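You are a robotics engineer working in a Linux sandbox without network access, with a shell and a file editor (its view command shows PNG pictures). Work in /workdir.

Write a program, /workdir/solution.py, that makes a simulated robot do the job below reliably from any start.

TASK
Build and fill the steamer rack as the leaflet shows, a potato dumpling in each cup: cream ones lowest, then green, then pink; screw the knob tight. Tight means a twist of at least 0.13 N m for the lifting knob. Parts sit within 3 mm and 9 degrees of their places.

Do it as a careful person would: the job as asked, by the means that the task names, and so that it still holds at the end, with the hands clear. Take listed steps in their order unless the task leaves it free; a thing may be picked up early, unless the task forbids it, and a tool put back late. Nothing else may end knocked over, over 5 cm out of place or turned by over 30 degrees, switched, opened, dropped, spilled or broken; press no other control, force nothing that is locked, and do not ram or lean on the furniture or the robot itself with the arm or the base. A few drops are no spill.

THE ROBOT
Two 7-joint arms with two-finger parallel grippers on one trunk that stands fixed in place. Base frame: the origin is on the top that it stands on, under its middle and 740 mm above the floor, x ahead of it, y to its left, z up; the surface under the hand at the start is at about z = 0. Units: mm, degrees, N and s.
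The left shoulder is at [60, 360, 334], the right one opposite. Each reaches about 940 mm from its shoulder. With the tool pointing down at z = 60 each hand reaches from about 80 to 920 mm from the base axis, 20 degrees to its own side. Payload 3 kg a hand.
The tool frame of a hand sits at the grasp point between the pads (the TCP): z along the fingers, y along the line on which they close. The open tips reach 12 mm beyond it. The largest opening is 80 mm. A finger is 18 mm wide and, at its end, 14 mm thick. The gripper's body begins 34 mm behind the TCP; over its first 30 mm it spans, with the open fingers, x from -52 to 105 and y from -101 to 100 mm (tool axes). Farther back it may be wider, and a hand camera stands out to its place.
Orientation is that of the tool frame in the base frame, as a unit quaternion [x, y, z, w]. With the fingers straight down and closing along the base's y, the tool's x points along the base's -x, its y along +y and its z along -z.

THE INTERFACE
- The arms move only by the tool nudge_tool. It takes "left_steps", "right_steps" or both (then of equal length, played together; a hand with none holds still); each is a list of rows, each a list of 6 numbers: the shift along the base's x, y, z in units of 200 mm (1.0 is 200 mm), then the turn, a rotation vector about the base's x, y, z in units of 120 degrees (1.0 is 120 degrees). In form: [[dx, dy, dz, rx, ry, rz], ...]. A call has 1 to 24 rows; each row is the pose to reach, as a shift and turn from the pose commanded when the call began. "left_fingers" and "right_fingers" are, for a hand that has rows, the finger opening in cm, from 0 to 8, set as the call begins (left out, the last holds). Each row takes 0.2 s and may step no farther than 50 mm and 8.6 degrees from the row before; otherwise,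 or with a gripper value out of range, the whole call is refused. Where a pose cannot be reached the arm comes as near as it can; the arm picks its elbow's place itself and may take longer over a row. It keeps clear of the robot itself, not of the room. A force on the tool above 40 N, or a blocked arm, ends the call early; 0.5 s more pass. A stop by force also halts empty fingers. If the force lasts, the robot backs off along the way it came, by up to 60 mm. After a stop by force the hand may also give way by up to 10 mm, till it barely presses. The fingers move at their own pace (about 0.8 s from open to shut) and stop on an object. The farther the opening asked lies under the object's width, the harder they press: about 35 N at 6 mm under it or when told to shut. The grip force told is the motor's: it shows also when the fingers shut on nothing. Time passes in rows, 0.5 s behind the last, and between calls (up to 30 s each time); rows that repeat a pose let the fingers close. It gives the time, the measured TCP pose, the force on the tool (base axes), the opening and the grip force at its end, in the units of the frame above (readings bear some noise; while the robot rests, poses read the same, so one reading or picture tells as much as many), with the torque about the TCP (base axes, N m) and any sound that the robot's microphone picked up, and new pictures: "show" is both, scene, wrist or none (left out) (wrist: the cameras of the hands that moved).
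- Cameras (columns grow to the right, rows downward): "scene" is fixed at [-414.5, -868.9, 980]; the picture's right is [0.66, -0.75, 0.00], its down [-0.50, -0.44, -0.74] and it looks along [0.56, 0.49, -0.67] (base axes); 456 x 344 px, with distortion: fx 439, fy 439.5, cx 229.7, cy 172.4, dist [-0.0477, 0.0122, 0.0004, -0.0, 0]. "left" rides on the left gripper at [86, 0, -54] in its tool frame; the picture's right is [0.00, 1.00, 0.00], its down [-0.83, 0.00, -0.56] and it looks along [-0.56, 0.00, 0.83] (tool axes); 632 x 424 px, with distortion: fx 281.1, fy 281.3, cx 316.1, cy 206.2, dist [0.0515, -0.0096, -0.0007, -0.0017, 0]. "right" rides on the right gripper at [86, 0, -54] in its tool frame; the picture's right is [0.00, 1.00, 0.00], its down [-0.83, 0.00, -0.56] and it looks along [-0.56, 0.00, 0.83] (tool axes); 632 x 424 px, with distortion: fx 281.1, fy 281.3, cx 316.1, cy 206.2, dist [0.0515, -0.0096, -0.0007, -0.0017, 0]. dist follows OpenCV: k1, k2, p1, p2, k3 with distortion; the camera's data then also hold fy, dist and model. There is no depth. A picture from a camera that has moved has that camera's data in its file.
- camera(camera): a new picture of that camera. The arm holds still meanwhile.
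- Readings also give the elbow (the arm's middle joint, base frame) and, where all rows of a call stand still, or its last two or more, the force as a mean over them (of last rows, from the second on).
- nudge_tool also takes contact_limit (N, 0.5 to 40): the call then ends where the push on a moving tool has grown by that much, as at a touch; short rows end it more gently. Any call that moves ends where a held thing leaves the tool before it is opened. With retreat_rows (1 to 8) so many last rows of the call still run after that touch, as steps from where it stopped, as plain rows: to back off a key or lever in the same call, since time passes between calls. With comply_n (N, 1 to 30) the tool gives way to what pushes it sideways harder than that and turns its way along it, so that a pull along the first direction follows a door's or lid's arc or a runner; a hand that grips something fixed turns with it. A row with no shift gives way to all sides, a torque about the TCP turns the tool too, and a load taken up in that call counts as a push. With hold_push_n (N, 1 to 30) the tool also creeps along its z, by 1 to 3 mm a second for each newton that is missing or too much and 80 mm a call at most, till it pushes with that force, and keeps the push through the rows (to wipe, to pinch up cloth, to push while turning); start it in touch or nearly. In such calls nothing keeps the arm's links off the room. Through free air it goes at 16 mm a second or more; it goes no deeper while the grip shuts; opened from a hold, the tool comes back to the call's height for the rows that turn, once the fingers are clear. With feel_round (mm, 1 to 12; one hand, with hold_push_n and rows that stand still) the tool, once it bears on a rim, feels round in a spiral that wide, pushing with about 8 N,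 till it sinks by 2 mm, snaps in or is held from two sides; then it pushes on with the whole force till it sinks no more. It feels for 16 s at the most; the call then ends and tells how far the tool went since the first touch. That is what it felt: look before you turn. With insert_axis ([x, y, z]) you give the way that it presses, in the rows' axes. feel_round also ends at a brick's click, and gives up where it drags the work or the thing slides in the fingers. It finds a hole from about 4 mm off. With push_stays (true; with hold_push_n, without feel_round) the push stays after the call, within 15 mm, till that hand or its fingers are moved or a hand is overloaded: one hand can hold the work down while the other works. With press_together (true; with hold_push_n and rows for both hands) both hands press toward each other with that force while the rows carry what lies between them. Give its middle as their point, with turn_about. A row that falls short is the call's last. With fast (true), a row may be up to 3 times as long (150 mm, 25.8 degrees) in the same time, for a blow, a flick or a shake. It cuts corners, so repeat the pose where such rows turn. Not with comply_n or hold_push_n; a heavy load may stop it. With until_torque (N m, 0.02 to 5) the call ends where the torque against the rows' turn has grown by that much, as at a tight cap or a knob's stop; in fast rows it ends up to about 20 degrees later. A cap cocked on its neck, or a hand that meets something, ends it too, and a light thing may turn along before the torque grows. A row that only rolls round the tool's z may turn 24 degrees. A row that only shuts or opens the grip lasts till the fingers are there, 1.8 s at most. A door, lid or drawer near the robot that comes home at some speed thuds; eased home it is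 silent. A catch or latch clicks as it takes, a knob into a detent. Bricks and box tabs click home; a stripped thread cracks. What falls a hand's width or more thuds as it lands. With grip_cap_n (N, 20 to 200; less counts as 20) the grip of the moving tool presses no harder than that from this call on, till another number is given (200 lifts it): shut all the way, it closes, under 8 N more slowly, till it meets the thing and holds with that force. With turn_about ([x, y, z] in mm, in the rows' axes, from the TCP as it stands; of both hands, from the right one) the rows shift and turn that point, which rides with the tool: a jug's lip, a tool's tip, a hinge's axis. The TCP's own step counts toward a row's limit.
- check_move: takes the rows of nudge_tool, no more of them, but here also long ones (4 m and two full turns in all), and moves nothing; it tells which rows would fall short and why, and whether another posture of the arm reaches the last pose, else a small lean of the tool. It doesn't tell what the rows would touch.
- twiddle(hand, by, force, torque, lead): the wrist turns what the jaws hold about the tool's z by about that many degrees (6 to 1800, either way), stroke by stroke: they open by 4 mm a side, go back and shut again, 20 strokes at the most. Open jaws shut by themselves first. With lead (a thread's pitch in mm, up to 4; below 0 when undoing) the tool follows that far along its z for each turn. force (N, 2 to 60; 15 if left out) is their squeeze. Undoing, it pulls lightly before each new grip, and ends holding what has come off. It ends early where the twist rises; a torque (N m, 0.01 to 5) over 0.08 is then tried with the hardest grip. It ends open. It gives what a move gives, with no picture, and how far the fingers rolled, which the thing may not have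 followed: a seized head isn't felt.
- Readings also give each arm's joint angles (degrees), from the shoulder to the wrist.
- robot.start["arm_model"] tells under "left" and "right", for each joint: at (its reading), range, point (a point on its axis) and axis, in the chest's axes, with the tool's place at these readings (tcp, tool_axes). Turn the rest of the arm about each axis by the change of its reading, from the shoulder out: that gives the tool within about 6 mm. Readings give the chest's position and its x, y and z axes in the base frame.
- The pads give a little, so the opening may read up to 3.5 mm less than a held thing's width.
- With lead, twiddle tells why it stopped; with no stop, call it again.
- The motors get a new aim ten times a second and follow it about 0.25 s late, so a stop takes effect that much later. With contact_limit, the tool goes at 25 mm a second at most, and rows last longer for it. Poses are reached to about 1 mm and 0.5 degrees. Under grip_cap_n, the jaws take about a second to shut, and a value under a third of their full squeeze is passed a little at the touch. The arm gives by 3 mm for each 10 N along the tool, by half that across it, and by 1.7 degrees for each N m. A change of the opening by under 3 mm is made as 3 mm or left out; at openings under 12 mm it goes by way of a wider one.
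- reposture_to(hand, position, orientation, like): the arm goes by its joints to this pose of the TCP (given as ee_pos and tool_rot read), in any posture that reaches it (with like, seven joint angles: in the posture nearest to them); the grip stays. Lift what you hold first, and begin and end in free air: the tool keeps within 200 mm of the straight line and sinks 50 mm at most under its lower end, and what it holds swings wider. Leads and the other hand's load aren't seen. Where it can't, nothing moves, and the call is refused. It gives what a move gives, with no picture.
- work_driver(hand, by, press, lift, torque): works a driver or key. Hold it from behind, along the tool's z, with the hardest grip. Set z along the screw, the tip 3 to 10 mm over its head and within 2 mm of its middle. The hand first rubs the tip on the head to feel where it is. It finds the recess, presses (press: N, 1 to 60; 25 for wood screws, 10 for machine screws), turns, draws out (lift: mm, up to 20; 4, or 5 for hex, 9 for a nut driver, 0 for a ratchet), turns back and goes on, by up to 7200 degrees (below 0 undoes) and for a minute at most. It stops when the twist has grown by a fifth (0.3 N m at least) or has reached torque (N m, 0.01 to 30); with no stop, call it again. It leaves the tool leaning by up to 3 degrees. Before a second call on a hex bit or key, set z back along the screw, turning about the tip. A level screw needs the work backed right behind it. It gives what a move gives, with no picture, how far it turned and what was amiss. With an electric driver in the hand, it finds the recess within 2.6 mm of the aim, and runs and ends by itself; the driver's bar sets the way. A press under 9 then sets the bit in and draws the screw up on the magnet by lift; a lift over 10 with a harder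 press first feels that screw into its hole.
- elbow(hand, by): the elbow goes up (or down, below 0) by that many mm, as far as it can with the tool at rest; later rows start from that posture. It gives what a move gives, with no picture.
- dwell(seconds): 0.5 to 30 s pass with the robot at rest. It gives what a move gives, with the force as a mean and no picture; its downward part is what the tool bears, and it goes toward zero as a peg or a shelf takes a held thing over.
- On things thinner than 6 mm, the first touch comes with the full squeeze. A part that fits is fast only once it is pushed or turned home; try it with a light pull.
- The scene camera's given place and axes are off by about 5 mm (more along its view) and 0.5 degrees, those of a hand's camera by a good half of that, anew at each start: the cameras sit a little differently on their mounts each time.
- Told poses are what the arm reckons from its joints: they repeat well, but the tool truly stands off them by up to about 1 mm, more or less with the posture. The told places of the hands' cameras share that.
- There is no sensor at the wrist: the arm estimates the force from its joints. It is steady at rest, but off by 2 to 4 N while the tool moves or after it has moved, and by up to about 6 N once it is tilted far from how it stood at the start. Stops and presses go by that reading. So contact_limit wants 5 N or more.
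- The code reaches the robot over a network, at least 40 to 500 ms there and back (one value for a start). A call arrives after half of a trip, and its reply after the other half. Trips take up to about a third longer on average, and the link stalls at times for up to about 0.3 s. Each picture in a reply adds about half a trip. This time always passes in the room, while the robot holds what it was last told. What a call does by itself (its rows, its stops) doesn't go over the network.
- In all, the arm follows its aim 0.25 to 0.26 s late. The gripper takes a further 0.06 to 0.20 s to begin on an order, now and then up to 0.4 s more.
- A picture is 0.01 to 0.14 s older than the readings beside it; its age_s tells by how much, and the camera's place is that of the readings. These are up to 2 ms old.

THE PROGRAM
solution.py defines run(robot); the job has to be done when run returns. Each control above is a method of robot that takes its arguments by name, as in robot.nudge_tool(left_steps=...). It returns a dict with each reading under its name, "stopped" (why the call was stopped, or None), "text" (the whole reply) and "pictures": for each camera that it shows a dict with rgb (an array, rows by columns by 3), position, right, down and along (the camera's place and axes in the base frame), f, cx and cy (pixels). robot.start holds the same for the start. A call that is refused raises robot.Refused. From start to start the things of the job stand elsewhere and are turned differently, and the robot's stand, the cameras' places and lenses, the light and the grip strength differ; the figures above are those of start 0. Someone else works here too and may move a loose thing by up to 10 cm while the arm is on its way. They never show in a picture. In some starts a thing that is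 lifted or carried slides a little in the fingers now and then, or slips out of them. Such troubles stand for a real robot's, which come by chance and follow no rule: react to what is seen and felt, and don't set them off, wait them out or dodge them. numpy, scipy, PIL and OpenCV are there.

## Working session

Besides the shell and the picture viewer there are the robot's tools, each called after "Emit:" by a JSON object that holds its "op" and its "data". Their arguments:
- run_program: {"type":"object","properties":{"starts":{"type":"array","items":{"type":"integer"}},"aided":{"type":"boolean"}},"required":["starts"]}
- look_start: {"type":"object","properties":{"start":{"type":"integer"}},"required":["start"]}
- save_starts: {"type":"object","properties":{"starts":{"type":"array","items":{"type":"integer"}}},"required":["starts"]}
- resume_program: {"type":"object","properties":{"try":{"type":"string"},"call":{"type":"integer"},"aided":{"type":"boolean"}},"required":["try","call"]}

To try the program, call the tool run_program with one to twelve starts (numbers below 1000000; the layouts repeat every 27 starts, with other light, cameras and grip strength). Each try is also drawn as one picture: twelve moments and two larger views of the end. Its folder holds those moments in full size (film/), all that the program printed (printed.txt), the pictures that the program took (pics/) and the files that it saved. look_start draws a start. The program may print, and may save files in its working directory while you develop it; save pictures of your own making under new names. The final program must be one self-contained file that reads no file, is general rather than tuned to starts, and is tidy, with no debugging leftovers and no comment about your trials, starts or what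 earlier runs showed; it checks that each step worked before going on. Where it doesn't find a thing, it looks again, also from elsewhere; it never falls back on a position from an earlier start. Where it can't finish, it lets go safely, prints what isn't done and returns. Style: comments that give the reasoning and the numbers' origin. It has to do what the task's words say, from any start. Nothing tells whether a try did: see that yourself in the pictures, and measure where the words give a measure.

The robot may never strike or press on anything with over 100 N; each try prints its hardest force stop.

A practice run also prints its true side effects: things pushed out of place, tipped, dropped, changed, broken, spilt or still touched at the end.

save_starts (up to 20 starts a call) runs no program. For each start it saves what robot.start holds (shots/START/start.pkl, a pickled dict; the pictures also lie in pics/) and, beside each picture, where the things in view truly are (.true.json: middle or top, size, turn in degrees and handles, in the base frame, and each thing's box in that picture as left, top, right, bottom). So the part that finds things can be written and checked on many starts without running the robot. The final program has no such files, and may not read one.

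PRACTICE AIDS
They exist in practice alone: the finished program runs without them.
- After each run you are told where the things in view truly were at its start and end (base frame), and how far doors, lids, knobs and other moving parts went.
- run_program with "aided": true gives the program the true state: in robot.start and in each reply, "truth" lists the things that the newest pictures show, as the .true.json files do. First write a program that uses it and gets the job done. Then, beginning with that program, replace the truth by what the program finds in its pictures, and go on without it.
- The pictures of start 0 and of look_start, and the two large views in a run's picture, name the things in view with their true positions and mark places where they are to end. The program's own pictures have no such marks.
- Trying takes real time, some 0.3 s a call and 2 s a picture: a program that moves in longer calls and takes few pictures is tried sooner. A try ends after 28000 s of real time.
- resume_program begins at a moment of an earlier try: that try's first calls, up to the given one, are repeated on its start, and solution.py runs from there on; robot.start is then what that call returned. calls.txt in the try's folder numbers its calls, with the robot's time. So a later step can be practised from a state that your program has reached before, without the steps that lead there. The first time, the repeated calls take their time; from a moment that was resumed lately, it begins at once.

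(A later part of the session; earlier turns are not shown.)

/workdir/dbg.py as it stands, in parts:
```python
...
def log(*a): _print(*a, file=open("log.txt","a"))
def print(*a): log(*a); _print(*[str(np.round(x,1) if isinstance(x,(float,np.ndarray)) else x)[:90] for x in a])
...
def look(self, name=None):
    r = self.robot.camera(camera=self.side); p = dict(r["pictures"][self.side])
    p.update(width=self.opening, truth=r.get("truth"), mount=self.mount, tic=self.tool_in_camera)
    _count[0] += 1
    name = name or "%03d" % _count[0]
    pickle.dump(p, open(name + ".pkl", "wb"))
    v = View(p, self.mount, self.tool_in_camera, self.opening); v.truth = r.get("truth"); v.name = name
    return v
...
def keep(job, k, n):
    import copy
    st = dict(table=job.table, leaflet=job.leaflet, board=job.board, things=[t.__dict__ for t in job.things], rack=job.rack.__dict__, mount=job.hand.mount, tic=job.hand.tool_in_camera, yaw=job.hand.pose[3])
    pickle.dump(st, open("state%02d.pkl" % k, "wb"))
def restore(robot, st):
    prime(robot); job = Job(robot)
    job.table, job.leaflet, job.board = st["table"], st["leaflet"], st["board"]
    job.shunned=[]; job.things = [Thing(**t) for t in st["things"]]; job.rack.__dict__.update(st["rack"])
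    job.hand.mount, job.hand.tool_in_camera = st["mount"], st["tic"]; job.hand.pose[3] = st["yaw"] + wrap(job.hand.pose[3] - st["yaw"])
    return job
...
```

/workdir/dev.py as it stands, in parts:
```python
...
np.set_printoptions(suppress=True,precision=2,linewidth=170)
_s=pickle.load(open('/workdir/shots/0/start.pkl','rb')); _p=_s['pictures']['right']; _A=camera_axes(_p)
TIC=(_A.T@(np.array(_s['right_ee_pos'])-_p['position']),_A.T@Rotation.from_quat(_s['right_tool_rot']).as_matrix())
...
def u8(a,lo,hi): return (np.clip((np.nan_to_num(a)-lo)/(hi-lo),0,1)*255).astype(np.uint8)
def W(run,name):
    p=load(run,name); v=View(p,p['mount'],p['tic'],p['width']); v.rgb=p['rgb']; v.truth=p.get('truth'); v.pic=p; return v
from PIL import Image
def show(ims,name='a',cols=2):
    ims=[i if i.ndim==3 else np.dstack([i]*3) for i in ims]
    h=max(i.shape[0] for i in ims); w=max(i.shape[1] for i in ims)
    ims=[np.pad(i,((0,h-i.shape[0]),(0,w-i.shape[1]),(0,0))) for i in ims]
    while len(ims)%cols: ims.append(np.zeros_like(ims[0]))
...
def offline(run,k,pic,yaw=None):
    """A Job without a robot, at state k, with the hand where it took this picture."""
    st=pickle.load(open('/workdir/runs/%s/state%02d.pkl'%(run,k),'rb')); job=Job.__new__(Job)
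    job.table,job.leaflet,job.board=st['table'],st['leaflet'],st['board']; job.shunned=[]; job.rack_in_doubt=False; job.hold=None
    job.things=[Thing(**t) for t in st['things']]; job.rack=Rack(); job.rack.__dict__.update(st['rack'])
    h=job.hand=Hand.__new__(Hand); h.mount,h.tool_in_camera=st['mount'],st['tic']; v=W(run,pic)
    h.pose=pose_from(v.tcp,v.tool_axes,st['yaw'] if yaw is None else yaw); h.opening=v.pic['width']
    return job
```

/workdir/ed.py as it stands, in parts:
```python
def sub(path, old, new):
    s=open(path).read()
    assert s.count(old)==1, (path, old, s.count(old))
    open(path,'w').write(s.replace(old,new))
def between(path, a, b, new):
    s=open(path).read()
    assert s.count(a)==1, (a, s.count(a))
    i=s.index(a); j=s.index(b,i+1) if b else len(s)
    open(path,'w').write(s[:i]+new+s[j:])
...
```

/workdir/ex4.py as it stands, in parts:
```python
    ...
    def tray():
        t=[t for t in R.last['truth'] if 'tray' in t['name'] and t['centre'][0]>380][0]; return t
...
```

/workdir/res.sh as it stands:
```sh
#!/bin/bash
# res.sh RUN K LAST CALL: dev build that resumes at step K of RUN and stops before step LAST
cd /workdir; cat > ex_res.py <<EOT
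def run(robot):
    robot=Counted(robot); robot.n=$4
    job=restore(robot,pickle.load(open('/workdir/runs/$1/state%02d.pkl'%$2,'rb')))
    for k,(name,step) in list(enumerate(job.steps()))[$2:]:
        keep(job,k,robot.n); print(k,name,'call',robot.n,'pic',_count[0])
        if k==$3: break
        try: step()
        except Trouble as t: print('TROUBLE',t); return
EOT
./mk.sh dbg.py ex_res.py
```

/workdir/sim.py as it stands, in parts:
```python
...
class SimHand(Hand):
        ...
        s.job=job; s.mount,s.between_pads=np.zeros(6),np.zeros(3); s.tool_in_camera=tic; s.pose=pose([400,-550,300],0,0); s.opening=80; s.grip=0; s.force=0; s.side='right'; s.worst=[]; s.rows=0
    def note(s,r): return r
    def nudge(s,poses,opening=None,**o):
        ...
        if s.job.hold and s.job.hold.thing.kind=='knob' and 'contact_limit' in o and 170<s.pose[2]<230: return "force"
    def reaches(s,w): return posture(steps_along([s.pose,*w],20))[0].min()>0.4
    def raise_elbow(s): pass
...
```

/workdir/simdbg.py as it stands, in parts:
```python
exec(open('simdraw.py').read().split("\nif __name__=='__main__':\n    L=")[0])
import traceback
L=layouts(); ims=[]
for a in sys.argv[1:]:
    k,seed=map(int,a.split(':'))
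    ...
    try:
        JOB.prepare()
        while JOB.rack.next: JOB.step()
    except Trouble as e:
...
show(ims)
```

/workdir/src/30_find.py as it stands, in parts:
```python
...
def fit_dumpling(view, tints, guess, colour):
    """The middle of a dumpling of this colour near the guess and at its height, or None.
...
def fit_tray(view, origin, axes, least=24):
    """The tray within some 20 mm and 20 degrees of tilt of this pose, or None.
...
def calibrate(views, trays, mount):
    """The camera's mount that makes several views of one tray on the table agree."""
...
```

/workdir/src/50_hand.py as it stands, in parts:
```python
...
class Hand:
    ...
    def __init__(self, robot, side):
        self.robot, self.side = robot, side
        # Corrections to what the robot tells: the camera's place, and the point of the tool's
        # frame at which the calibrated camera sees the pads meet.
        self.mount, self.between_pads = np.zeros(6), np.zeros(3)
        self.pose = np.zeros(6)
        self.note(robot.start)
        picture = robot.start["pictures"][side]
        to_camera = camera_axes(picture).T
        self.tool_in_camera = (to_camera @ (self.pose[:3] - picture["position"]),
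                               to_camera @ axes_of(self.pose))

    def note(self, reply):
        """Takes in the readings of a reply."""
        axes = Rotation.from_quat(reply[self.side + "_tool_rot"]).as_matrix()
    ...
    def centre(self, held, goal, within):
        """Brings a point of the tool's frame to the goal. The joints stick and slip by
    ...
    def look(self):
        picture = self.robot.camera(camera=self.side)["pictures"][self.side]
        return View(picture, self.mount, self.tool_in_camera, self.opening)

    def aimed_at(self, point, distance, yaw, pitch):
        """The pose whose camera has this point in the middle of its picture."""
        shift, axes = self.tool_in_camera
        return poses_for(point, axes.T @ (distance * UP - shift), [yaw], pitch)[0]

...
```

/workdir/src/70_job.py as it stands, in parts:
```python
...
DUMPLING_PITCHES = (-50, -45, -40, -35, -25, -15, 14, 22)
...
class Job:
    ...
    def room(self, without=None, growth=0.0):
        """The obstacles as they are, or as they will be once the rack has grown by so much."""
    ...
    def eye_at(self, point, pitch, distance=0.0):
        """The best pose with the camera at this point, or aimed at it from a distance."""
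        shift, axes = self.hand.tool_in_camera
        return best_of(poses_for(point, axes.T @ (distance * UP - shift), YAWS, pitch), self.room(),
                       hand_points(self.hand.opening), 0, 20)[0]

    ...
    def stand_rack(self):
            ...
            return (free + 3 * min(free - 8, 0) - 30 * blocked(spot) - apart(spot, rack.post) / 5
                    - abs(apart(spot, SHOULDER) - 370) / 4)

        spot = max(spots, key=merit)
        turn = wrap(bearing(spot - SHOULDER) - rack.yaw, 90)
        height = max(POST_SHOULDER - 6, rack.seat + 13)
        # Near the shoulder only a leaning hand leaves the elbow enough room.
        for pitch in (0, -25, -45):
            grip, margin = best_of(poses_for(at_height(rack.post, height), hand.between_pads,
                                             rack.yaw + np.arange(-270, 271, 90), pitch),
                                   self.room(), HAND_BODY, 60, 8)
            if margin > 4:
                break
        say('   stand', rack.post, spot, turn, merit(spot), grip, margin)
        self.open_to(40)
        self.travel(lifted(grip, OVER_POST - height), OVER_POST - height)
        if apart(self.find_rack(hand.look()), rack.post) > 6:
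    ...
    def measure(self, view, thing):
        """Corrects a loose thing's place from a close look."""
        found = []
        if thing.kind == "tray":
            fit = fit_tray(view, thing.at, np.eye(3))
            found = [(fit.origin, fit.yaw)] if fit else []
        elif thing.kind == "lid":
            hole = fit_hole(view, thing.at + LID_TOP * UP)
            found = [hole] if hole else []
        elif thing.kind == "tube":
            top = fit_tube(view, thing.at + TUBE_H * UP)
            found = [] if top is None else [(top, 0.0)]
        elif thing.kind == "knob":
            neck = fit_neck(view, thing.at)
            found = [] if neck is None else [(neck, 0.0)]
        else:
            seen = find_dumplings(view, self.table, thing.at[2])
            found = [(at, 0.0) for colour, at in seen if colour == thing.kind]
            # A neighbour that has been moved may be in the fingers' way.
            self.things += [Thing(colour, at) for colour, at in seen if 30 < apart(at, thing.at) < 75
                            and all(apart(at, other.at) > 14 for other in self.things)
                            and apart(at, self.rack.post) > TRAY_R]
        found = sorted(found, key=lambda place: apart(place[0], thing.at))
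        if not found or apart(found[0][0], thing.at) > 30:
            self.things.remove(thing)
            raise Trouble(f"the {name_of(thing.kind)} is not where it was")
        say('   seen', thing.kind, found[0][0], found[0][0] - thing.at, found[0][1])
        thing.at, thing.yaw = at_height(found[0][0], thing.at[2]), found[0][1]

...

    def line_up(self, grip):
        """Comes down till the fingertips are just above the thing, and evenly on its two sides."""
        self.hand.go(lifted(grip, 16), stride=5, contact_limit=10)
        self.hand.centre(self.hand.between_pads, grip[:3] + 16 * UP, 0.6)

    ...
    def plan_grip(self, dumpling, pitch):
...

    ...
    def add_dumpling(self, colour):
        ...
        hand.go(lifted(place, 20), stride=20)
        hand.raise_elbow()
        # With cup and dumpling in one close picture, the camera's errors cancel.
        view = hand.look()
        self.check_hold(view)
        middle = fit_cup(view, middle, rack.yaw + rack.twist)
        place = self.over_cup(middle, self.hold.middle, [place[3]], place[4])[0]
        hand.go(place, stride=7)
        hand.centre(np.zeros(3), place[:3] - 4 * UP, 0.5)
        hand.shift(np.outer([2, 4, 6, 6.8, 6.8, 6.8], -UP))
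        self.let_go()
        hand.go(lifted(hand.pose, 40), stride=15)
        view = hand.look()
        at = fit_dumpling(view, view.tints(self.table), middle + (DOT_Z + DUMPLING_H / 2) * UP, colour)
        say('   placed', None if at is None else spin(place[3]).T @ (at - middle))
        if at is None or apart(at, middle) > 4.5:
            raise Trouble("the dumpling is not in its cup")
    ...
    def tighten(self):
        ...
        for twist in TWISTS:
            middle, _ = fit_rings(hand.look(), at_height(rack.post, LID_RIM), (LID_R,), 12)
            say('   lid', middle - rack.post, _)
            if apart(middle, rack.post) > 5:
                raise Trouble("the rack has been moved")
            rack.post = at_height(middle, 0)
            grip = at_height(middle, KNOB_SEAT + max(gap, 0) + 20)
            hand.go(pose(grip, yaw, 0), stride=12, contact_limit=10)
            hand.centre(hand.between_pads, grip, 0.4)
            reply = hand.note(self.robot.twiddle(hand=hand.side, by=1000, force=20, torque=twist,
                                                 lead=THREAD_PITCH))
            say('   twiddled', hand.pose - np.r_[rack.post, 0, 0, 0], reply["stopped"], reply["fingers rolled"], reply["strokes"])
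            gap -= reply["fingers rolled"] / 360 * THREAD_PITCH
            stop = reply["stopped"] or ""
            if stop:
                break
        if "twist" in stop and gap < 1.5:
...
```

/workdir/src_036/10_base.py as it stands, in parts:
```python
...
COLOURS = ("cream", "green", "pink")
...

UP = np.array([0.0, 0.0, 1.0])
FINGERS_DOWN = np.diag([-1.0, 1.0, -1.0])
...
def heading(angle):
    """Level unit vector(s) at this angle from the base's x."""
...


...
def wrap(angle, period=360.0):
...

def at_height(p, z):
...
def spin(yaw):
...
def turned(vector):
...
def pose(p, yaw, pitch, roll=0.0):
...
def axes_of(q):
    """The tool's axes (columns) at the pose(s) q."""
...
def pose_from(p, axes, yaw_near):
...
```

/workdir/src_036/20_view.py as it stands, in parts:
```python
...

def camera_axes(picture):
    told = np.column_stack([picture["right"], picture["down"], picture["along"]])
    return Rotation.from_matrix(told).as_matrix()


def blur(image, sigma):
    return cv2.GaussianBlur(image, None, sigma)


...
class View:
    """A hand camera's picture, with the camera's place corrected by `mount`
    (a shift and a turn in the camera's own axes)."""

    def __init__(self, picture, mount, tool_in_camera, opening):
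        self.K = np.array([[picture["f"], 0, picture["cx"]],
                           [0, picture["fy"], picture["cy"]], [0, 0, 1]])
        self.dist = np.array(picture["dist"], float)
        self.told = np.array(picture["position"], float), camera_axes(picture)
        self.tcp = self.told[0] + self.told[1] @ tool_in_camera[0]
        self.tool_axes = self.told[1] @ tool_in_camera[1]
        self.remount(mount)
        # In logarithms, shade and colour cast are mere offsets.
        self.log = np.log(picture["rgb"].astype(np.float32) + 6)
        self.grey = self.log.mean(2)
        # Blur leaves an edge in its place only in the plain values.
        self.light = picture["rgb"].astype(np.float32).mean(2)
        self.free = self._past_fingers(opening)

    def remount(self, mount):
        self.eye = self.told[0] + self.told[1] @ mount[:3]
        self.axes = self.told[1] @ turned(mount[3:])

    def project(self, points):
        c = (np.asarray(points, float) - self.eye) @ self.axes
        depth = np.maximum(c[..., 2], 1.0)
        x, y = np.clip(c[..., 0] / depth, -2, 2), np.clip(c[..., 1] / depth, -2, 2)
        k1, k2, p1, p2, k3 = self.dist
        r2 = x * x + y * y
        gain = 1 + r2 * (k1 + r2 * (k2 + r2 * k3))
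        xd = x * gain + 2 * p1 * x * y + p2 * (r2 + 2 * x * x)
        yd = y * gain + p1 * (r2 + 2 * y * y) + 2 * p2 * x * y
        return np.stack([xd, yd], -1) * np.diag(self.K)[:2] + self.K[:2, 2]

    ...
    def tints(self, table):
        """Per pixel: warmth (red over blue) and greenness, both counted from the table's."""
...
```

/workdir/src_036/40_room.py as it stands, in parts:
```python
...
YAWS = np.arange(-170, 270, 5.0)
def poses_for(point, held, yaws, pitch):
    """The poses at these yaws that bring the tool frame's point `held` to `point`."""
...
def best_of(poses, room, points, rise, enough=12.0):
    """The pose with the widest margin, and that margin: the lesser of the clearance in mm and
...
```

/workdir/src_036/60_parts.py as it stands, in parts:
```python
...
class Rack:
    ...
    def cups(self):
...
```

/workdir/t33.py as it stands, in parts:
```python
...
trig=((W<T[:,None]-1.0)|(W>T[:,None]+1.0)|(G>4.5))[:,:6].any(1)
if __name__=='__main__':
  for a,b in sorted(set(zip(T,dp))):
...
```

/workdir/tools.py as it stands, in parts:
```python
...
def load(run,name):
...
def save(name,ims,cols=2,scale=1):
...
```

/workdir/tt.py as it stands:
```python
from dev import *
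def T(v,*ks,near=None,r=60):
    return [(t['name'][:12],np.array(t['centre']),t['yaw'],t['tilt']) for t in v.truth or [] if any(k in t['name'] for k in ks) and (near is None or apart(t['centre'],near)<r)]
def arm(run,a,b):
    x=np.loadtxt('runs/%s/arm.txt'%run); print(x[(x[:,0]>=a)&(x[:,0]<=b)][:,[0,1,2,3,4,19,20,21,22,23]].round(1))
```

```bash
cd /workdir; cat > t37.py <<'EOF'
from tt import *
import re
def nums(s): return np.array([float(x) for x in re.findall(r'-?\d+\.?\d*(?:e-?\d+)?',s)])
rows=[]
for d in sorted(glob.glob('runs/%s_*'%sys.argv[1])):
    run=d[5:]; L=open(d+'/log.txt').read().split('\n'); A=np.loadtxt(d+'/arm.txt')
    marks=[(i,l.split()) for i,l in enumerate(L) if l.startswith('#')]
    for (i,m),(j,m2) in zip(marks,marks[1:]):
        if m[2] not in COLOURS: continue
        blk=L[i:j]; pl=[l for l in blk if l.strip().startswith('placed [')]
        if not pl or any('Looking' in l and 'empty again' not in l for l in blk): continue
        plan=nums([l for l in blk if l.strip().startswith('plan')][0]); grip=nums([l for l in blk if l.strip().startswith('grip')][0])
        p0=int(m[6]); nseen=sum(l.strip().startswith('seen') for l in blk)
        if any(l.strip().startswith('cup') for l in blk[:3]): continue
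        k=p0+nseen  # last hover picture
        try: vs=[W(run,'%03d'%(k+n)) for n in range(5)]
        except Exception: continue
        place=plan[10:16]; R_=spin(place[3])
        def tru(v,p):
            c=[t for t in v.truth if 'dumpling' in t['name'] and np.linalg.norm(np.array(t['centre'])-p)<22]
            return (np.array(c[0]['centre']),c[0]['tilt'],c[0]['yaw']) if c else (np.full(3,np.nan),np.nan,np.nan)
        held=[tru(v,v.tcp-8*UP) for v in vs[1:4]]
        fin=tru(vs[4],at_height(place,place[2]-22))
        a=A[(A[:,0]>int(m[4]))&(A[:,0]<=int(m2[4]))]; rel=a[np.flatnonzero((a[1:,19]>44)&(a[:-1,19]<40))[-1]]
        inh=[spin(pose_from(v.tcp,v.tool_axes,0)[3]).T@(h[0]-v.tcp) for v,h in zip(vs[1:4],held)]
        moved=R_.T@(fin[0]-(held[2][0]+rel[2:5]-vs[3].tcp))
        placed=nums(pl[0])[:2]
        rows.append([int(run[9:]),k,place[4],plan[8],grip[9],*placed,*moved,*[h[1] for h in held],fin[1],*inh[2],rel[4]-(place[2]-10.8),wrap(held[2][2]-place[3],36)])
X=np.array(rows); np.save('/tmp/X.npy',X)
print('start k pitch gpitch w placed_xy moved_xyz tilt1-3 tiltfin inhand_xyz relz decagon')
np.set_printoptions(precision=1,linewidth=200,threshold=99999)
print(X[np.argsort(-np.hypot(X[:,5],X[:,6]))][:26]); print(np.nanmean(X,0)); print(np.nanstd(X,0)); print(len(X))
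EOF
python t37.py 042
```

```text
start k pitch gpitch w placed_xy moved_xyz tilt1-3 tiltfin inhand_xyz relz decagon
[[104.   45.  -25.  -25.   36.5   3.7  -2.1   3.2  -0.6  -1.1   0.    1.    2.    0.   -0.7   1.4 -11.2   0.9   0. ]
 [102.   44.  -25.  -25.   37.    0.4  -3.7   1.4  -3.3  -2.9   0.    0.    0.    0.   -2.6   2.   -9.3   0.8   8. ]
 [ 97.   64.  -25.  -25.   37.4  -1.9  -3.1  -2.5  -1.8  -3.3   0.    0.    0.    0.    0.9   2.1  -9.2   1.1  -6. ]
 [ 93.   35.  -25.  -25.   36.5  -3.4  -0.8  -2.1  -0.9  -1.3   0.    0.    0.    0.   -1.8   1.1  -9.6  -0.5  -3. ]
 [ 99.   45.  -25.  -25.   37.4  -3.1  -0.6  -1.9  -1.5  -2.1   0.    0.    0.    0.    0.6   1.3  -9.9   0.6 -11. ]
 [105.   47.  -25.  -25.   37.1  -0.9  -3.    0.   -2.8  -1.7   0.    0.    0.    0.   -0.1   3.3  -9.6  -0.1 -12. ]
 [106.   40.  -25.  -25.   37.   -0.8  -3.    0.3  -3.   -3.    0.    0.    1.    0.   -1.6   1.8  -8.6   0.2  -6. ]
 [102.   56.  -25.  -25.   36.2   1.9  -2.4   1.   -1.8  -0.2   0.    6.    5.    0.   -2.    2.3 -11.7   0.5   0. ]
 [102.  148.  -45.  -45.   37.4  -0.1  -3.    0.1  -2.7  -3.8   0.    0.    0.    0.   -1.6   2.3  -8.1   0.4   0. ]
 [ 97.   34.  -25.  -25.   37.4  -2.8  -0.6  -2.   -3.4  -1.7   0.    0.    0.    0.   -0.9   2.1  -9.9   0.2  -5. ]
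 [101.  101.  -25.  -25.   37.4  -1.6  -2.4  -1.9  -1.5  -3.    0.    0.    0.    0.   -0.    0.9  -9.2   0.8   9. ]
 [ 99.   35.  -25.  -25.   37.   -2.8  -0.6  -2.1  -1.5  -1.9   0.    0.    0.    0.    1.2   1.5 -10.1   0.6  -6. ]
 [105.  106.  -25.  -25.   35.3  -0.8  -2.6  -1.3  -1.9  -1.4   0.    0.    0.    0.   -0.5   2.9 -10.    0.  -12. ]
 [106.   52.  -35.  -35.   36.1  -2.6   0.3  -1.5   0.1  -3.8   0.    0.    0.    0.    1.1   0.9  -8.7   0.8  -4. ]
 [ 98.  113.  -35.  -35.   37.    1.1   2.4   nan   nan   nan   nan   nan   nan   nan   nan   nan   nan   0.4   nan]
 [106.  155.  -25.  -25.   36.1   0.1  -2.6   0.8  -1.8  -3.2   0.    0.    0.    0.   -2.4   1.7  -8.7   0.5   0. ]
 [ 99.   89.  -25.  -25.   36.3  -2.4  -1.   -2.5  -1.   -1.1   0.    0.    0.    0.    1.1   1.3 -10.4   0.1   0. ]
 [ 94.   75.  -25.  -25.   36.9  -1.4  -2.2  -0.8  -1.8  -2.5   0.    1.    1.    0.   -1.    1.8  -9.2   0.3  -4. ]
 [ 93.  146.  -35.  -35.   37.4  -2.5  -0.3  -1.5  -1.2  -2.4   0.    0.    0.    0.    0.6   1.9  -9.4   0.1 -17. ]
 [ 96.   77.  -25.  -25.   37.4  -0.3   2.5  -0.2   1.8  -4.4   0.    0.    0.    0.   -0.5  -1.4  -7.7   0.7   0. ]
 [101.   34.  -25.  -25.   37.6  -2.   -1.4  -1.7  -1.2  -2.4   0.    1.    0.    0.    1.2   1.6  -9.7   0.7  17. ]
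 [104.  133.  -25.  -25.   37.1   2.   -1.3   2.2  -1.1  -4.7   0.    0.    1.    0.   -0.7   1.5  -8.1   0.4   7. ]
 [103.  135.  -25.  -25.   37.5   0.9  -2.2   0.3  -1.   -2.5   0.    1.    0.    0.    1.1   1.3  -8.9   0.   13. ]
 [ 93.  106.  -25.  -25.   37.4  -1.3   2.   -1.3   1.4  -2.9   0.    1.    0.    0.    2.9  -0.1  -9.4   0.9 -16. ]
 [103.   56.  -15.  -15.   36.1  -2.1  -1.   -0.8  -0.5  -2.5 180.  180.  180.  180.   -1.3   0.3  -8.4   0.3   0. ]
 [104.   90.  -25.  -25.   36.3   1.9  -1.3   1.   -1.3  -4.1   0.    1.    1.    0.   -2.4   1.6  -7.6   0.3   1. ]]
[100.1  91.5 -28.  -28.   37.   -0.2  -0.5  -0.2  -0.5  -3.1   1.4   1.7   1.6   1.4  -0.8   0.5  -9.1   0.4  -2.4]
[ 4.2 40.8  6.7  6.7  0.5  1.2  1.2  1.2  1.2  1.1 15.7 15.7 15.7 15.7  1.5  1.2  0.8  0.5  7.5]
137
```

```bash
cd /workdir; cat > t38.py <<'EOF'
from tt import *
X=np.load('/tmp/X.npy'); X=X[np.argsort(-np.hypot(X[:,5],X[:,6]))]
for s,k in X[:9,:2].astype(int):
    run='042_start%d'%s; tab=pickle.load(open('runs/%s/state01.pkl'%run,'rb'))['table']; print(run,k)
    for n in (1,2,3,4):
        v=W(run,'%03d'%(k+n)); q=pose_from(v.tcp,v.tool_axes,0); p=v.tcp-(8 if n<4 else 52)*UP
        c=[t for t in v.truth if 'dumpling' in t['name'] and np.linalg.norm(np.array(t['centre'])-p)<22]
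        if not c: continue
        t=np.array(c[0]['centre']); col={'pl':'cream','sp':'green','be':'pink'}[c[0]['name'][:2]]
        e=fit_dumpling(v,v.tints(tab),t+0.0,col)
        print('   ',n,q.round(1),'true',spin(q[3]).T@(t-v.tcp),'seen',None if e is None else spin(q[3]).T@(e-v.tcp),'age',v.pic.get('age_s'))
EOF
python t38.py
```

```text
042_start104 45
    1 [ 407.9 -581.9   67.5    0.4  -25.     0.4] true [ 1.13  0.93 -8.47] seen [ 0.21  0.96 -8.47] age 0.033
    2 [ 334.  -185.9  224.4  119.6  -25.1   -0.2] true [ -1.35   1.96 -11.44] seen [  0.17   1.09 -11.44] age 0.036
    3 [ 332.9 -185.7   84.2  120.   -24.9    0.1] true [ -0.69   1.39 -11.15] seen [  0.11   1.27 -11.15] age 0.022
    4 [ 334.2 -183.7   93.9  120.   -24.9    0.1] true [  0.34   1.14 -51.94] seen [  0.47   0.27 -51.94] age 0.025
042_start102 44
    1 [ 215.7 -615.2   67.7  -30.   -24.9   -0. ] true [-0.23 -1.11 -8.69] seen [-0.    1.88 -8.69] age 0.101
    2 [ 383.2 -118.4  225.1  115.   -24.8   -0.1] true [-2.31  1.3  -9.14] seen [ 0.15  1.72 -9.14] age 0.082
    3 [ 382.7 -117.8   84.3  115.   -24.8   -0. ] true [-2.64  2.03 -9.27] seen [ 0.19  1.33 -9.27] age 0.081
    4 [ 383.6 -115.5   93.9  114.8  -24.7   -0.5] true [ -2.38   0.72 -51.88] seen [ -0.93  -0.13 -51.88] age 0.076
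042_start97 64
    1 [ 281.2 -586.4   68.9  -19.9  -24.8    0.1] true [-0.29  0.27 -9.9 ] seen [ 1.52  0.67 -9.9 ] age 0.041
    2 [ 354.5 -217.5  225.6  114.9  -24.9    0.4] true [ 0.61  2.44 -9.57] seen [ 1.11  0.61 -9.57] age 0.032
    3 [ 355.3 -218.9   84.2  115.1  -25.2   -0.3] true [ 0.87  2.13 -9.15] seen [ 0.78  0.88 -9.15] age 0.042
    4 [ 355.6 -218.8   94.6  115.   -25.7   -0.4] true [  0.02   2.89 -52.63] seen [  0.1    0.26 -52.63] age 0.041
042_start93 35
    1 [ 371.6 -600.3   68.    -5.3  -25.    -0.1] true [-2.56 -0.94 -8.98] seen [-1.28  0.19 -8.98] age 0.048
    2 [ 356.9 -199.5  225.9  114.9  -24.6    0.1] true [-1.    1.42 -8.95] seen [-1.32  0.53 -8.95] age 0.048
    3 [ 357.2 -199.9   84.6  114.9  -24.6    0.1] true [-1.8   1.11 -9.56] seen [-0.98  0.83 -9.56] age 0.048
    4 [ 356.3 -197.3   93.5  115.4  -25.3   -0.1] true [ -2.29   1.37 -51.5 ] seen [ -3.47   1.25 -51.5 ] age 0.018
042_start99 45
    1 [ 374.3 -583.2   68.4   -4.7  -25.1    0. ] true [-1.3   0.11 -9.38] seen [ 0.26  0.41 -9.38] age 0.016
    2 [ 347.  -184.   224.8  120.1  -24.8    0.4] true [ 0.47  0.87 -9.83] seen [ 0.53  0.42 -9.83] age 0.04
    3 [ 347.4 -183.8   84.9  120.   -24.8    0.3] true [ 0.58  1.31 -9.94] seen [ 0.64  0.64 -9.94] age 0.045
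    4 [ 346.7 -184.    93.8  120.3  -25.2   -0.2] true [  0.84   1.51 -51.81] seen [ -0.94   1.07 -51.81] age 0.024
042_start105 47
    1 [ 333.9 -570.5   68.1   -4.4  -24.9    0.4] true [-0.93  0.44 -9.11] seen [ 0.86  1.18 -9.11] age 0.042
    2 [ 321.4 -178.3  225.4  120.1  -24.6    0.2] true [ 0.54  2.42 -9.36] seen [ 0.89  1.31 -9.36] age 0.017
    3 [ 320.8 -178.3   84.6  119.9  -25.1   -0. ] true [-0.08  3.26 -9.59] seen [ 0.82  1.17 -9.59] age 0.043
    4 [ 322.8 -178.1   93.5  120.5  -24.7    0.2] true [  0.65   2.83 -51.51] seen [  0.58   0.62 -51.51] age 0.013
042_start106 40
    1 [ 362.9 -614.4   67.5   -9.7  -25.     0.2] true [-0.94  0.27 -8.46] seen [ 0.06  1.41 -8.46] age 0.027
    2 [ 364.5 -216.6  225.5  114.7  -24.8    0.1] true [-1.57  2.32 -8.48] seen [-0.    1.42 -8.48] age 0.045
    3 [ 362.9 -216.8   84.6  114.8  -24.8   -0.4] true [-1.57  1.77 -8.65] seen [ 0.15  1.64 -8.65] age 0.044
    4 [ 364.6 -215.8   93.7  115.   -25.4   -0. ] true [ -1.7    1.49 -51.69] seen [ -1.25   1.36 -51.69] age 0.021
042_start102 56
    1 [ 360.7 -615.4   67.8  -10.1  -25.    -0.1] true [-0.59 -0.7  -8.83] seen [ 0.18  1.64 -8.83] age 0.089
    2 [ 326.  -152.   224.8  129.9  -24.5    0.4] true [ -1.63   2.68 -11.82] seen [  0.66   2.13 -11.82] age 0.102
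    3 [ 325.5 -153.    84.7  129.9  -25.    -0.2] true [ -2.     2.29 -11.69] seen [  0.5    1.88 -11.69] age 0.086
    4 [ 326.3 -149.3   94.2  129.9  -25.    -0.2] true [ -2.01   3.34 -52.18] seen [ -0.31   2.49 -52.18] age 0.101
042_start102 148
    1 [ 218.4 -412.2   67.7  -15.2  -44.8   -0.1] true [-0.47  0.12 -8.74] seen [-0.52  1.38 -8.74] age 0.083
    2 [ 323.6 -151.4  225.3  139.5  -44.8   -0.2] true [-1.26  2.33 -8.34] seen [-0.65  1.65 -8.34] age 0.078
    3 [ 324.2 -150.2  176.1  139.9  -44.8   -0.3] true [-1.62  2.29 -8.06] seen [-0.7   1.5  -8.06] age 0.087
    4 [ 326.4 -150.3  186.1  140.   -44.8   -0.3] true [ -1.4    2.31 -52.06] seen [ -0.49   1.32 -52.06] age 0.105
```

```bash
cd /workdir; head -12 runs/042_start97/calls.txt; cat > t39.py <<'EOF'
from tt import *
for run in sys.argv[1:]:
    A=np.loadtxt('runs/%s/arm.txt'%run)
    cams=[int(l.split()[0].strip(':.')) for l in open('runs/%s/calls.txt'%run) if 'camera' in l and l.split()[0].strip(':.').isdigit()]
    D=[]
    for k,c in enumerate(cams):
        p=load(run,'%03d'%(k+1)); a=A[A[:,0]<c][-1]; Ax=camera_axes(p); tcp=np.array(p['position'])+Ax@p['tic'][0]
        R_=Rotation.from_quat(a[5:9]).as_matrix(); q=pose_from(a[2:5],R_,40)
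        D.append([*q,*(tcp-a[2:5]),*(R_.T@(tcp-a[2:5])),*Rotation.from_matrix(R_.T@Ax@p['tic'][1]).as_rotvec(degrees=True)])
    D=np.array(D); np.set_printoptions(precision=1)
    print(run,len(D),'base',D[:,6:9].mean(0),D[:,6:9].std(0),'tool',D[:,9:12].mean(0),D[:,9:12].std(0),D[:,12:].std(0)*10)
    if len(sys.argv)==2: print(D[:70:3])
EOF
python t39.py 042_start97; python t39.py 042_start102 042_start104 036_start88 036_start90
```

```text
1 3.8 s nudge_tool
2 4.0 s check_move
3 6.7 s nudge_tool
4 6.8 s camera
5 7.1 s check_move
6 9.9 s nudge_tool
7 10.1 s camera
8 10.4 s check_move
9 13.2 s nudge_tool
10 14.4 s elbow
11 14.6 s camera
12 19.7 s check_move
042_start97 124 base [ 0.8 -0.5  0.6] [0.8 0.7 0.3] tool [ 0.6 -0.9 -0.4] [0.4 0.9 0.3] [0.8 0.8 0.5]
[[ 449.5 -430.7  329.    -0.1  -37.8    0.1   -0.1   -0.1    0.6    0.4   -0.1   -0.4    0.    -0.     0. ]
 [ 506.2  -75.6   97.5  -10.1  -33.7    0.1   -0.2    0.1    1.1    0.8    0.    -0.8    0.1    0.     0. ]
 [ 372.5 -205.5  186.7   59.9  -24.9   -0.2    1.6   -1.     0.6    0.3   -1.9   -0.5    0.1    0.2    0. ]
 [ 323.2 -234.9  224.8    1.4  -25.1    0.4   -0.2    0.1    0.7    0.4    0.1   -0.6    0.1    0.1   -0.1]
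 [ 400.3 -183.3  186.5   54.7  -24.9   -0.4    1.1   -1.     0.2    0.3   -1.5   -0.1    0.1    0.1    0.1]
 [ 400.9 -182.5  186.5   55.   -25.4   -0.3    1.2   -1.2    0.6    0.5   -1.7   -0.3    0.1    0.1   -0. ]
 [ 396.9 -237.5  219.8   20.1  -44.6    0.     0.4   -0.5    0.9    0.5   -0.6   -0.8    0.1    0.1    0. ]
 [ 440.7 -193.9  239.5   55.5  -30.2    0.1    1.1   -0.9    0.8    0.6   -1.4   -0.7    0.1    0.2    0. ]
 [ 397.8 -234.9  221.3   50.4  -44.9   -0.2    1.3   -0.9    0.9    0.5   -1.6   -0.7    0.1    0.2    0.1]
 [ 419.4 -302.1  209.1  110.    -0.1   -0.2    2.5   -0.4   -0.6    1.2   -2.2    0.6    0.1    0.3   -0.1]
 [ 437.3 -258.4  224.8  -64.5  -25.1    0.4    0.2    1.8    0.5    1.6    0.9    0.2   -0.2    0.1    0. ]
 [ 350.7 -601.1   64.7  -20.   -24.9    0.2   -0.2    0.7    0.8    0.7    0.6   -0.5   -0.     0.1   -0. ]
 [ 415.3 -195.6   84.5  105.   -25.    -0.1    2.5   -1.     0.4    1.6   -2.2    0.3    0.2    0.3   -0. ]
 [ 450.1 -430.5  328.7   -0.1  -38.2   -0.     0.1    0.1    0.6    0.3    0.1   -0.6    0.2    0.1   -0. ]
 [ 444.7 -213.1  187.1   55.   -24.9    0.1    1.1   -1.     0.6    0.4   -1.5   -0.5    0.1    0.2    0.1]
 [ 419.3 -203.   309.2   55.2  -31.9   -0.1    1.4   -0.7    0.7    0.2   -1.6   -0.7    0.2    0.1    0.1]
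 [ 425.7  165.2  333.9   14.9  -24.8   -0.3    0.4   -0.4    0.7    0.    -0.5   -0.8    0.1    0.2    0. ]
 [ 401.6 -182.1  186.5   54.8  -24.6   -0.4    0.9   -0.8    0.4    0.3   -1.2   -0.3    0.2    0.2    0.1]
 [ 442.7 -173.2  186.8   55.3  -25.    -0.1    1.1   -1.2    0.3    0.4   -1.6   -0.1    0.1    0.2    0.1]
 [ 389.  -472.3  319.1  -24.9  -44.9    0.4    0.4    0.7    0.9    0.6    0.8   -0.7    0.     0.1   -0. ]
 [ 444.6 -214.6  186.3   55.2  -25.1    0.1    1.2   -0.9    0.6    0.3   -1.5   -0.6    0.2    0.1    0.1]
 [ 280.3 -587.7   65.4  -19.6  -25.4   -0.2   -0.1    0.6    0.6    0.5    0.6   -0.4    0.     0.1   -0.1]
 [ 352.5 -218.6   83.5  115.   -24.9   -0.2    2.8   -0.3    0.7    1.6   -2.4    0.     0.     0.3   -0.1]
 [ 450.  -430.1  329.    -0.2  -38.1    0.    -0.    -0.1    0.7    0.5   -0.1   -0.5    0.     0.1    0. ]]
042_start102 194 base [0.8 0.6 0.1] [1.  0.7 0.2] tool [-0.3 -1.  -0.2] [0.7 0.9 0.5] [0.6 0.6 0.5]
042_start104 179 base [-0.1  1.  -0.4] [0.5 0.7 0.2] tool [-0.9  0.   0.1] [0.8 0.6 0.5] [0.5 0.5 0.4]
036_start88 211 base [-0.7  0.3 -0.5] [0.5 0.4 0.2] tool [-0.3  0.7  0.4] [0.3 0.6 0.3] [0.5 0.5 0.5]
036_start90 165 base [-0.2  0.5 -0.4] [0.5 0.7 0.3] tool [-0.8  0.   0.1] [0.5 0.6 0.4] [0.8 0.7 0.5]
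```

```bash
cd /workdir; cat > t39.py <<'EOF'
from tt import *
np.set_printoptions(precision=2)
for run in sys.argv[1:]:
    A=np.loadtxt('runs/%s/arm.txt'%run)
    cams=[int(l.split()[0]) for l in open('runs/%s/calls.txt'%run) if 'camera' in l]
    M=[];b=[];Q=[];E=[]
    for k,c in enumerate(cams):
        p=load(run,'%03d'%(k+1)); a=A[A[:,0]<c][-1]; Ax=camera_axes(p)@p['tic'][1]
        M.append(np.hstack([Ax,np.eye(3)])); b.append(np.array(p['position'])-a[2:5]); Q.append(a)
    M=np.array(M); b=np.array(b); Q=np.array(Q)
    x=np.linalg.lstsq(M.reshape(-1,6),b.ravel(),rcond=None)[0]; r=b-M@x
    # plus a small constant turn/scale of the base frame
    P=Q[:,2:5]-[350,-250,150]
    M2=np.concatenate([M,np.einsum('ij,nk->nijk',np.eye(3),P).reshape(len(P),3,9)/300],2)
    x2=np.linalg.lstsq(M2.reshape(-1,15),b.ravel(),rcond=None)[0]; r2=b-M2@x2
    print(run,'c',x[:3],'e',x[3:],'res',r.std(0),abs(r).max(0),'with slope',r2.std(0), np.abs(x2[6:]).max().round(2))
print(p['position'],p['right'])
EOF
python t39.py 042_start97 042_start102 042_start104 042_start93 042_start105 036_start88 036_start90
```

```text
042_start97 c [ 86.49   0.05 -53.99] e [1.52 0.64 0.34] res [0.16 0.17 0.16] [0.42 0.45 0.44] with slope [0.16 0.16 0.16] 0.11
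042_start102 c [ 86.16  -0.14 -54.29] e [0.38 1.43 0.45] res [0.16 0.17 0.17] [0.43 0.63 0.55] with slope [0.15 0.16 0.17] 0.19
042_start104 c [ 86.24  -0.1  -54.05] e [-0.84  1.27  0.5 ] res [0.15 0.14 0.15] [0.45 0.44 0.47] with slope [0.15 0.14 0.15] 0.08
042_start93 c [ 86.14  -0.01 -54.27] e [1.33 0.25 0.44] res [0.16 0.17 0.19] [0.64 0.39 0.78] with slope [0.16 0.17 0.18] 0.11
042_start105 c [ 86.16   0.08 -54.23] e [0.93 1.04 0.43] res [0.16 0.15 0.17] [0.53 0.5  0.68] with slope [0.15 0.15 0.17] 0.07
036_start88 c [ 86.19  -0.02 -54.2 ] e [-0.86 -0.31  0.29] res [0.15 0.15 0.15] [0.4  0.43 0.45] with slope [0.15 0.15 0.15] 0.08
036_start90 c [ 86.25  -0.13 -54.13] e [-0.98  0.48  0.4 ] res [0.18 0.15 0.18] [0.44 0.43 0.76] with slope [0.18 0.14 0.17] 0.06
[ 391.4 -359.8  259. ] [-0.94  0.34 -0.01]
```

```bash
cd /workdir; cat > t40.py <<'EOF'
from tt import *
np.set_printoptions(precision=3)
def readings(run):
    A=np.loadtxt('runs/%s/arm.txt'%run)
    return [A[A[:,0]<int(l.split()[0])][-1] for l in open('runs/%s/calls.txt'%run) if 'camera' in l]
def N(run,k,mount,Rd,mode):
    p=dict(load(run,'%03d'%k)); a=Rd[k-1]; Rt=Rotation.from_quat(a[5:9]).as_matrix()
    if mode>=1:
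        if mode==2: p['right'],p['down'],p['along']=(Rt@p['tic'][1].T).T
        p['position']=a[2:5]-camera_axes(p)@p['tic'][0]
    v=View(p,mount,p['tic'],p['width']); v.truth=p['truth']; v.rgb=p['rgb']; return v
if __name__=='__main__':
  import dev; dev.say=lambda *a:None
  for run in sys.argv[1:]:
    Rd=readings(run); P=[load(run,'%03d'%(k+1)) for k in range(len(Rd))]
    C=np.array([camera_axes(p)@p['tic'][1] for p in P]); Rt=Rotation.from_quat([a[5:9] for a in Rd]).as_matrix()
    f=least_squares(lambda x:Rotation.from_matrix(np.swapaxes(C,1,2)@turned(x[:3])@Rt@turned(x[3:])).as_rotvec(degrees=True).ravel(),np.zeros(6))
    print(run,'E',f.x[:3],f.x[3:],'res',f.fun.reshape(-1,3).std(0))
    st=pickle.load(open('runs/%s/state00.pkl'%run,'rb')); tray=max([t for t in st['things'] if t['kind']=='tray'],key=lambda t:t['at'][0])
    for mode in (0,1,2):
        vs=[N(run,k,np.zeros(6),Rd,mode) for k in (4,5,6)]; fits=[fit_tray(v,tray['at'],np.eye(3),36) for v in vs]
        m,sl=calibrate(vs,fits,np.zeros(6)); out=[]; dd=[]
        for k,p in enumerate(P):
            if 23.5<p['width']<25.5 and k<130:
                v=N(run,k+1,m,Rd,mode); q=pose_from(v.tcp,v.tool_axes,0)
                if abs(q[4]+45)>3: continue
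                t=fit_tray(v,v.tcp+3*heading(q[3]+180)-22*UP,spin(q[3]))
                if t: out.append(spin(q[3]).T@(t.origin-v.tcp))
            elif 35<p['width']<38.5 and k<130 and k%2:
                v=N(run,k+1,m,Rd,mode); q=pose_from(v.tcp,v.tool_axes,0)
                for col in COLOURS:
                    e=fit_dumpling(v,v.tints(st['table']),v.tcp-9*UP,col)
                    if e is not None: dd.append(spin(q[3]).T@(e-v.tcp))
        print('   mode',mode,'mount',m.round(2),'slack %.2f'%sl,'hub',np.mean(out,0).round(2),np.std(out,0).round(2),'dumpling',np.mean(dd,0)[:2].round(2))
print(P[5]['right'],P[5]['position']) if __name__=='__main__' else 0
EOF
python t40.py 042_start97 042_start102 042_start104 042_start93 042_start105 036_start88 2>&1 | grep -v "^ *rings\|square"
```

```text
042_start97 E [-0.044 -0.15   0.05 ] [-0.034  0.217  0.019] res [0.049 0.043 0.044]
   mode 0 mount [ 2.47 -1.21  0.94  0.01 -0.04  0.1 ] slack 0.15 hub [ -2.6    0.51 -22.97] [0.19 0.05 0.16] dumpling [0.   0.64]
   mode 1 mount [ 1.74 -2.7   0.18  0.02 -0.04  0.11] slack 0.13 hub [ -3.94  -0.23 -21.92] [0.19 0.05 0.13] dumpling [-1.28 -0.21]
   mode 2 mount [ 1.86 -2.54  0.1   0.16 -0.1  -0.27] slack 0.09 hub [ -4.01   0.1  -21.95] [0.19 0.06 0.15] dumpling [-1.34  0.11]
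042_start102 E [ 0.07   0.037 -0.039] [ 0.156 -0.085 -0.02 ] res [0.048 0.044 0.049]
   mode 0 mount [1.66 1.41 2.74 0.35 0.19 0.1 ] slack 0.24 hub [ -3.52   1.43 -21.85] [0.5  0.05 0.44] dumpling [0.79 1.61]
   mode 1 mount [0.28 0.92 2.75 0.35 0.19 0.06] slack 0.27 hub [ -4.01   0.08 -21.75] [0.51 0.06 0.39] dumpling [0.25 0.09]
   mode 2 mount [0.46 0.75 2.82 0.25 0.05 0.32] slack 0.19 hub [ -4.03  -0.17 -21.73] [0.52 0.05 0.4 ] dumpling [ 0.22 -0.15]
042_start104 E [ 0.042 -0.019 -0.029] [-0.     0.052  0.046] res [0.048 0.049 0.042]
   mode 0 mount [-1.89 -0.37 -3.05 -0.12 -0.01  0.22] slack 0.20 hub [ -3.14   0.96 -21.13] [1.11 0.07 0.31] dumpling [0.73 1.06]
   mode 1 mount [-2.93  0.23 -2.65 -0.13 -0.01  0.22] slack 0.20 hub [ -2.62  -0.09 -21.65] [1.11 0.07 0.31] dumpling [ 1.21 -0.11]
   mode 2 mount [-2.91  0.16 -2.64 -0.13 -0.03  0.1 ] slack 0.16 hub [ -2.68  -0.04 -21.64] [1.11 0.08 0.31] dumpling [ 1.14 -0.06]
042_start93 E [0.054 0.043 0.014] [ 0.064 -0.061 -0.004] res [0.05  0.049 0.051]
   mode 0 mount [-1.83  1.35  4.04  0.11  0.08 -0.14] slack 0.13 hub [ -2.79   0.22 -23.42] [0.88 0.07 0.22] dumpling [0.13 0.23]
   mode 1 mount [-1.97  0.11  3.13  0.11  0.08 -0.14] slack 0.11 hub [ -3.84   0.09 -22.3 ] [0.88 0.07 0.21] dumpling [-0.83  0.12]
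   mode 2 mount [-1.91  0.02  3.17  0.08  0.05  0.11] slack 0.14 hub [ -3.89  -0.08 -22.3 ] [0.88 0.07 0.21] dumpling [-0.87 -0.03]
042_start105 E [-0.012  0.016 -0.005] [ 0.011 -0.051 -0.054] res [0.051 0.045 0.041]
   mode 0 mount [ 3.44 -2.57  1.89  0.14  0.12  0.35] slack 0.27 hub [ -2.7    0.98 -22.36] [0.21 0.09 0.17] dumpling [0.27 1.18]
   mode 1 mount [ 2.58 -3.86  1.54  0.14  0.12  0.37] slack 0.10 hub [ -3.91   0.1  -21.79] [0.21 0.09 0.16] dumpling [-0.99  0.14]
   mode 2 mount [ 2.48 -3.86  1.58  0.12  0.17  0.31] slack 0.12 hub [ -3.88   0.14 -21.81] [0.2  0.09 0.16] dumpling [-0.95  0.19]
036_start88 E [0.035 0.005 0.035] [ 0.033 -0.014  0.009] res [0.046 0.045 0.05 ]
   mode 0 mount [-1.15  1.14 -0.79 -0.23  0.32  0.02] slack 0.13 hub [ -2.8   -0.52 -21.65] [0.25 0.09 0.49] dumpling [-0.45 -0.77]
   mode 1 mount [-0.49  1.82 -0.41 -0.23  0.32  0.01] slack 0.21 hub [ -2.2    0.16 -22.16] [0.25 0.09 0.49] dumpling [0.38 0.12]
   mode 2 mount [-0.41  1.79 -0.41 -0.24  0.24  0.15] slack 0.14 hub [ -2.22  -0.02 -22.15] [0.25 0.09 0.49] dumpling [ 0.37 -0.07]
[-0.822 -0.569 -0.002] [450.4 -22.7 189.5]
```

```bash
cd /workdir
cat > e3.py <<'EOF'
from ed import *
between(V,'''def camera_axes(picture):''','''def blur(''','')
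between(V,'''    """A hand camera's picture, with''','''        self.remount(mount)''','''    """A hand camera's picture. The place told with it is off by a mm or two against the
    hand's readings, so the camera is placed by those, and corrected by its calibrated `mount`."""

    def __init__(self, picture, hand_pose, mount, opening):
        self.K = np.array([[picture["f"], 0, picture["cx"]],
                           [0, picture["fy"], picture["cy"]], [0, 0, 1]])
        self.dist = np.array(picture["dist"], float)
        self.tcp, self.tool_axes = hand_pose[:3], axes_of(hand_pose)
''')
between(V,'''    def remount(self, mount):''','''    def project(''','''    def remount(self, mount):
        """Sets the camera at this place and rotation vector in the tool's frame."""
        self.eye = self.tcp + self.tool_axes @ mount[:3]
        self.axes = self.tool_axes @ turned(mount[3:])

''')
between(H,'''        # Corrections to what the robot tells''','''    def note(''','''        self.pose = np.zeros(6)
        self.note(robot.start)
        # The camera's place and rotation vector in the tool's frame; calibration corrects them.
        picture, to_tool = robot.start["pictures"][side], axes_of(self.pose).T
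        axes = to_tool @ np.column_stack([picture["right"], picture["down"], picture["along"]])
        self.mount = np.r_[to_tool @ (picture["position"] - self.pose[:3]),
                           Rotation.from_matrix(axes).as_rotvec(degrees=True)]

''')
sub(H,'View(picture, self.mount, self.tool_in_camera, self.opening)','View(picture, self.pose, self.mount, self.opening)')
between(H,'''    def aimed_at(''','''    def reaches(''','''    def in_sight(self, distance):
        """The point of the tool's frame that lies this far ahead of the camera."""
        return self.mount[:3] + distance * turned(self.mount[3:])[:, 2]

    def aimed_at(self, point, distance, yaw, pitch):
        """The pose whose camera has this point in the middle of its picture."""
        return poses_for(point, self.in_sight(distance), [yaw], pitch)[0]

''')
sub(J,'''        shift, axes = self.hand.tool_in_camera
        return best_of(poses_for(point, axes.T @ (distance * UP - shift), YAWS, pitch), self.room(),''','''        return best_of(poses_for(point, self.hand.in_sight(distance), YAWS, pitch), self.room(),''')
sub(J,'poses_for(at_height(rack.post, height), hand.between_pads,','poses_for(at_height(rack.post, height), TCP,')
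between(J,'''        if thing.kind == "tray":
            # The fingers have centred''','''    def line_up''','\n')
sub(J,'self.hand.centre(self.hand.between_pads, grip','self.hand.centre(TCP, grip')
sub(J,'hand.centre(hand.between_pads, grip','hand.centre(TCP, grip')
sub(J,'hand.centre(np.zeros(3), place','hand.centre(TCP, place')
sub(B,'UP = np.array([0.0, 0.0, 1.0])','UP, TCP = np.array([0.0, 0.0, 1.0]), np.zeros(3)')
# development tools
sub('dbg.py','p.update(width=self.opening, truth=r.get("truth"), mount=self.mount, tic=self.tool_in_camera)','p.update(width=self.opening, truth=r.get("truth"), mount=self.mount, pose=self.pose, call=self.robot.n)')
sub('dbg.py','View(p, self.mount, self.tool_in_camera, self.opening)','View(p, self.pose, self.mount, self.opening)')
sub('dbg.py','mount=job.hand.mount, tic=job.hand.tool_in_camera, ','mount=job.hand.mount, ')
sub('dbg.py','job.hand.mount, job.hand.tool_in_camera = st["mount"], st["tic"];','job.hand.mount = st["mount"];')
between('dev.py','_s=pickle.load','R7=','''def camera_axes(p): return Rotation.from_matrix(np.column_stack([p["right"], p["down"], p["along"]])).as_matrix()
def new_mount(m,tic):
    return np.r_[tic[1].T@(m[:3]-tic[0]),Rotation.from_matrix(tic[1].T@turned(m[3:])).as_rotvec(degrees=True)]
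''')
between('dev.py','def W(','from PIL','''def W(run,name):
    p=load(run,name)
    if 'pose' in p: q,m=p['pose'],p['mount']
    else:
        A=camera_axes(p); q=pose_from(np.array(p['position'])+A@p['tic'][0],A@p['tic'][1],40); m=new_mount(p['mount'],p['tic'])
    v=View(p,q,m,p['width']); v.rgb=p['rgb']; v.truth=p.get('truth'); v.pic=p; v.pose=q; return v
''')
sub('dev.py',"h.mount,h.tool_in_camera=st['mount'],st['tic'];","h.mount=new_mount(st['mount'],st['tic']) if 'tic' in st else st['mount'];")
EOF
python e3.py; grep -n "between_pads\|tool_in_camera\|camera_axes" src/*.py sim.py simdbg.py res.sh ex_res.py| cut -c1-170; cat > t41.py <<'EOF'
from tt import *
job=offline('042_start97',5,'038'); print([(t.kind,t.at) for t in job.things if t.at[2]>11], job.rack.filled, job.rack.cups())
d=[t for t in job.things if t.at[2]>11][0]
for p in DUMPLING_PITCHES: print(p,*job.plan_grip(d,p))
EOF
python t41.py
```

```text
sim.py:19:        s.job=job; s.mount,s.between_pads=np.zeros(6),np.zeros(3); s.tool_in_camera=tic; s.pose=pose([400,-550,300],0,0); s.opening=80; s.grip=0; s.force=0; s.s
[('cream', array([ 415.86, -198.13,   27.3 ]))] {3} [[ 415.16 -195.47   24.  ]
 [ 351.96 -217.82   24.  ]
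 [ 374.31 -281.02   24.  ]
 [ 437.51 -258.67   24.  ]]
-50 [ 417.5  -195.79   53.11   55.    -50.      0.  ] 1.0
-45 [ 417.08 -196.39   53.35   55.    -45.      0.  ] 1.0
-40 [ 416.65 -197.     53.48   55.    -40.      0.  ] 1.0
-35 [ 416.36 -197.77   53.49   35.    -35.      0.  ] 1.0
-25 [ 415.36 -198.48   53.18   35.    -25.      0.  ] 1.0
-15 [ 415.5  -198.43   52.42   40.    -15.      0.  ] 1.0
14 [ 416.05 -198.54   52.32  -65.     14.      0.  ] 1.0
22 [ 416.11 -198.66   53.    -65.     22.      0.  ] 1.0
```

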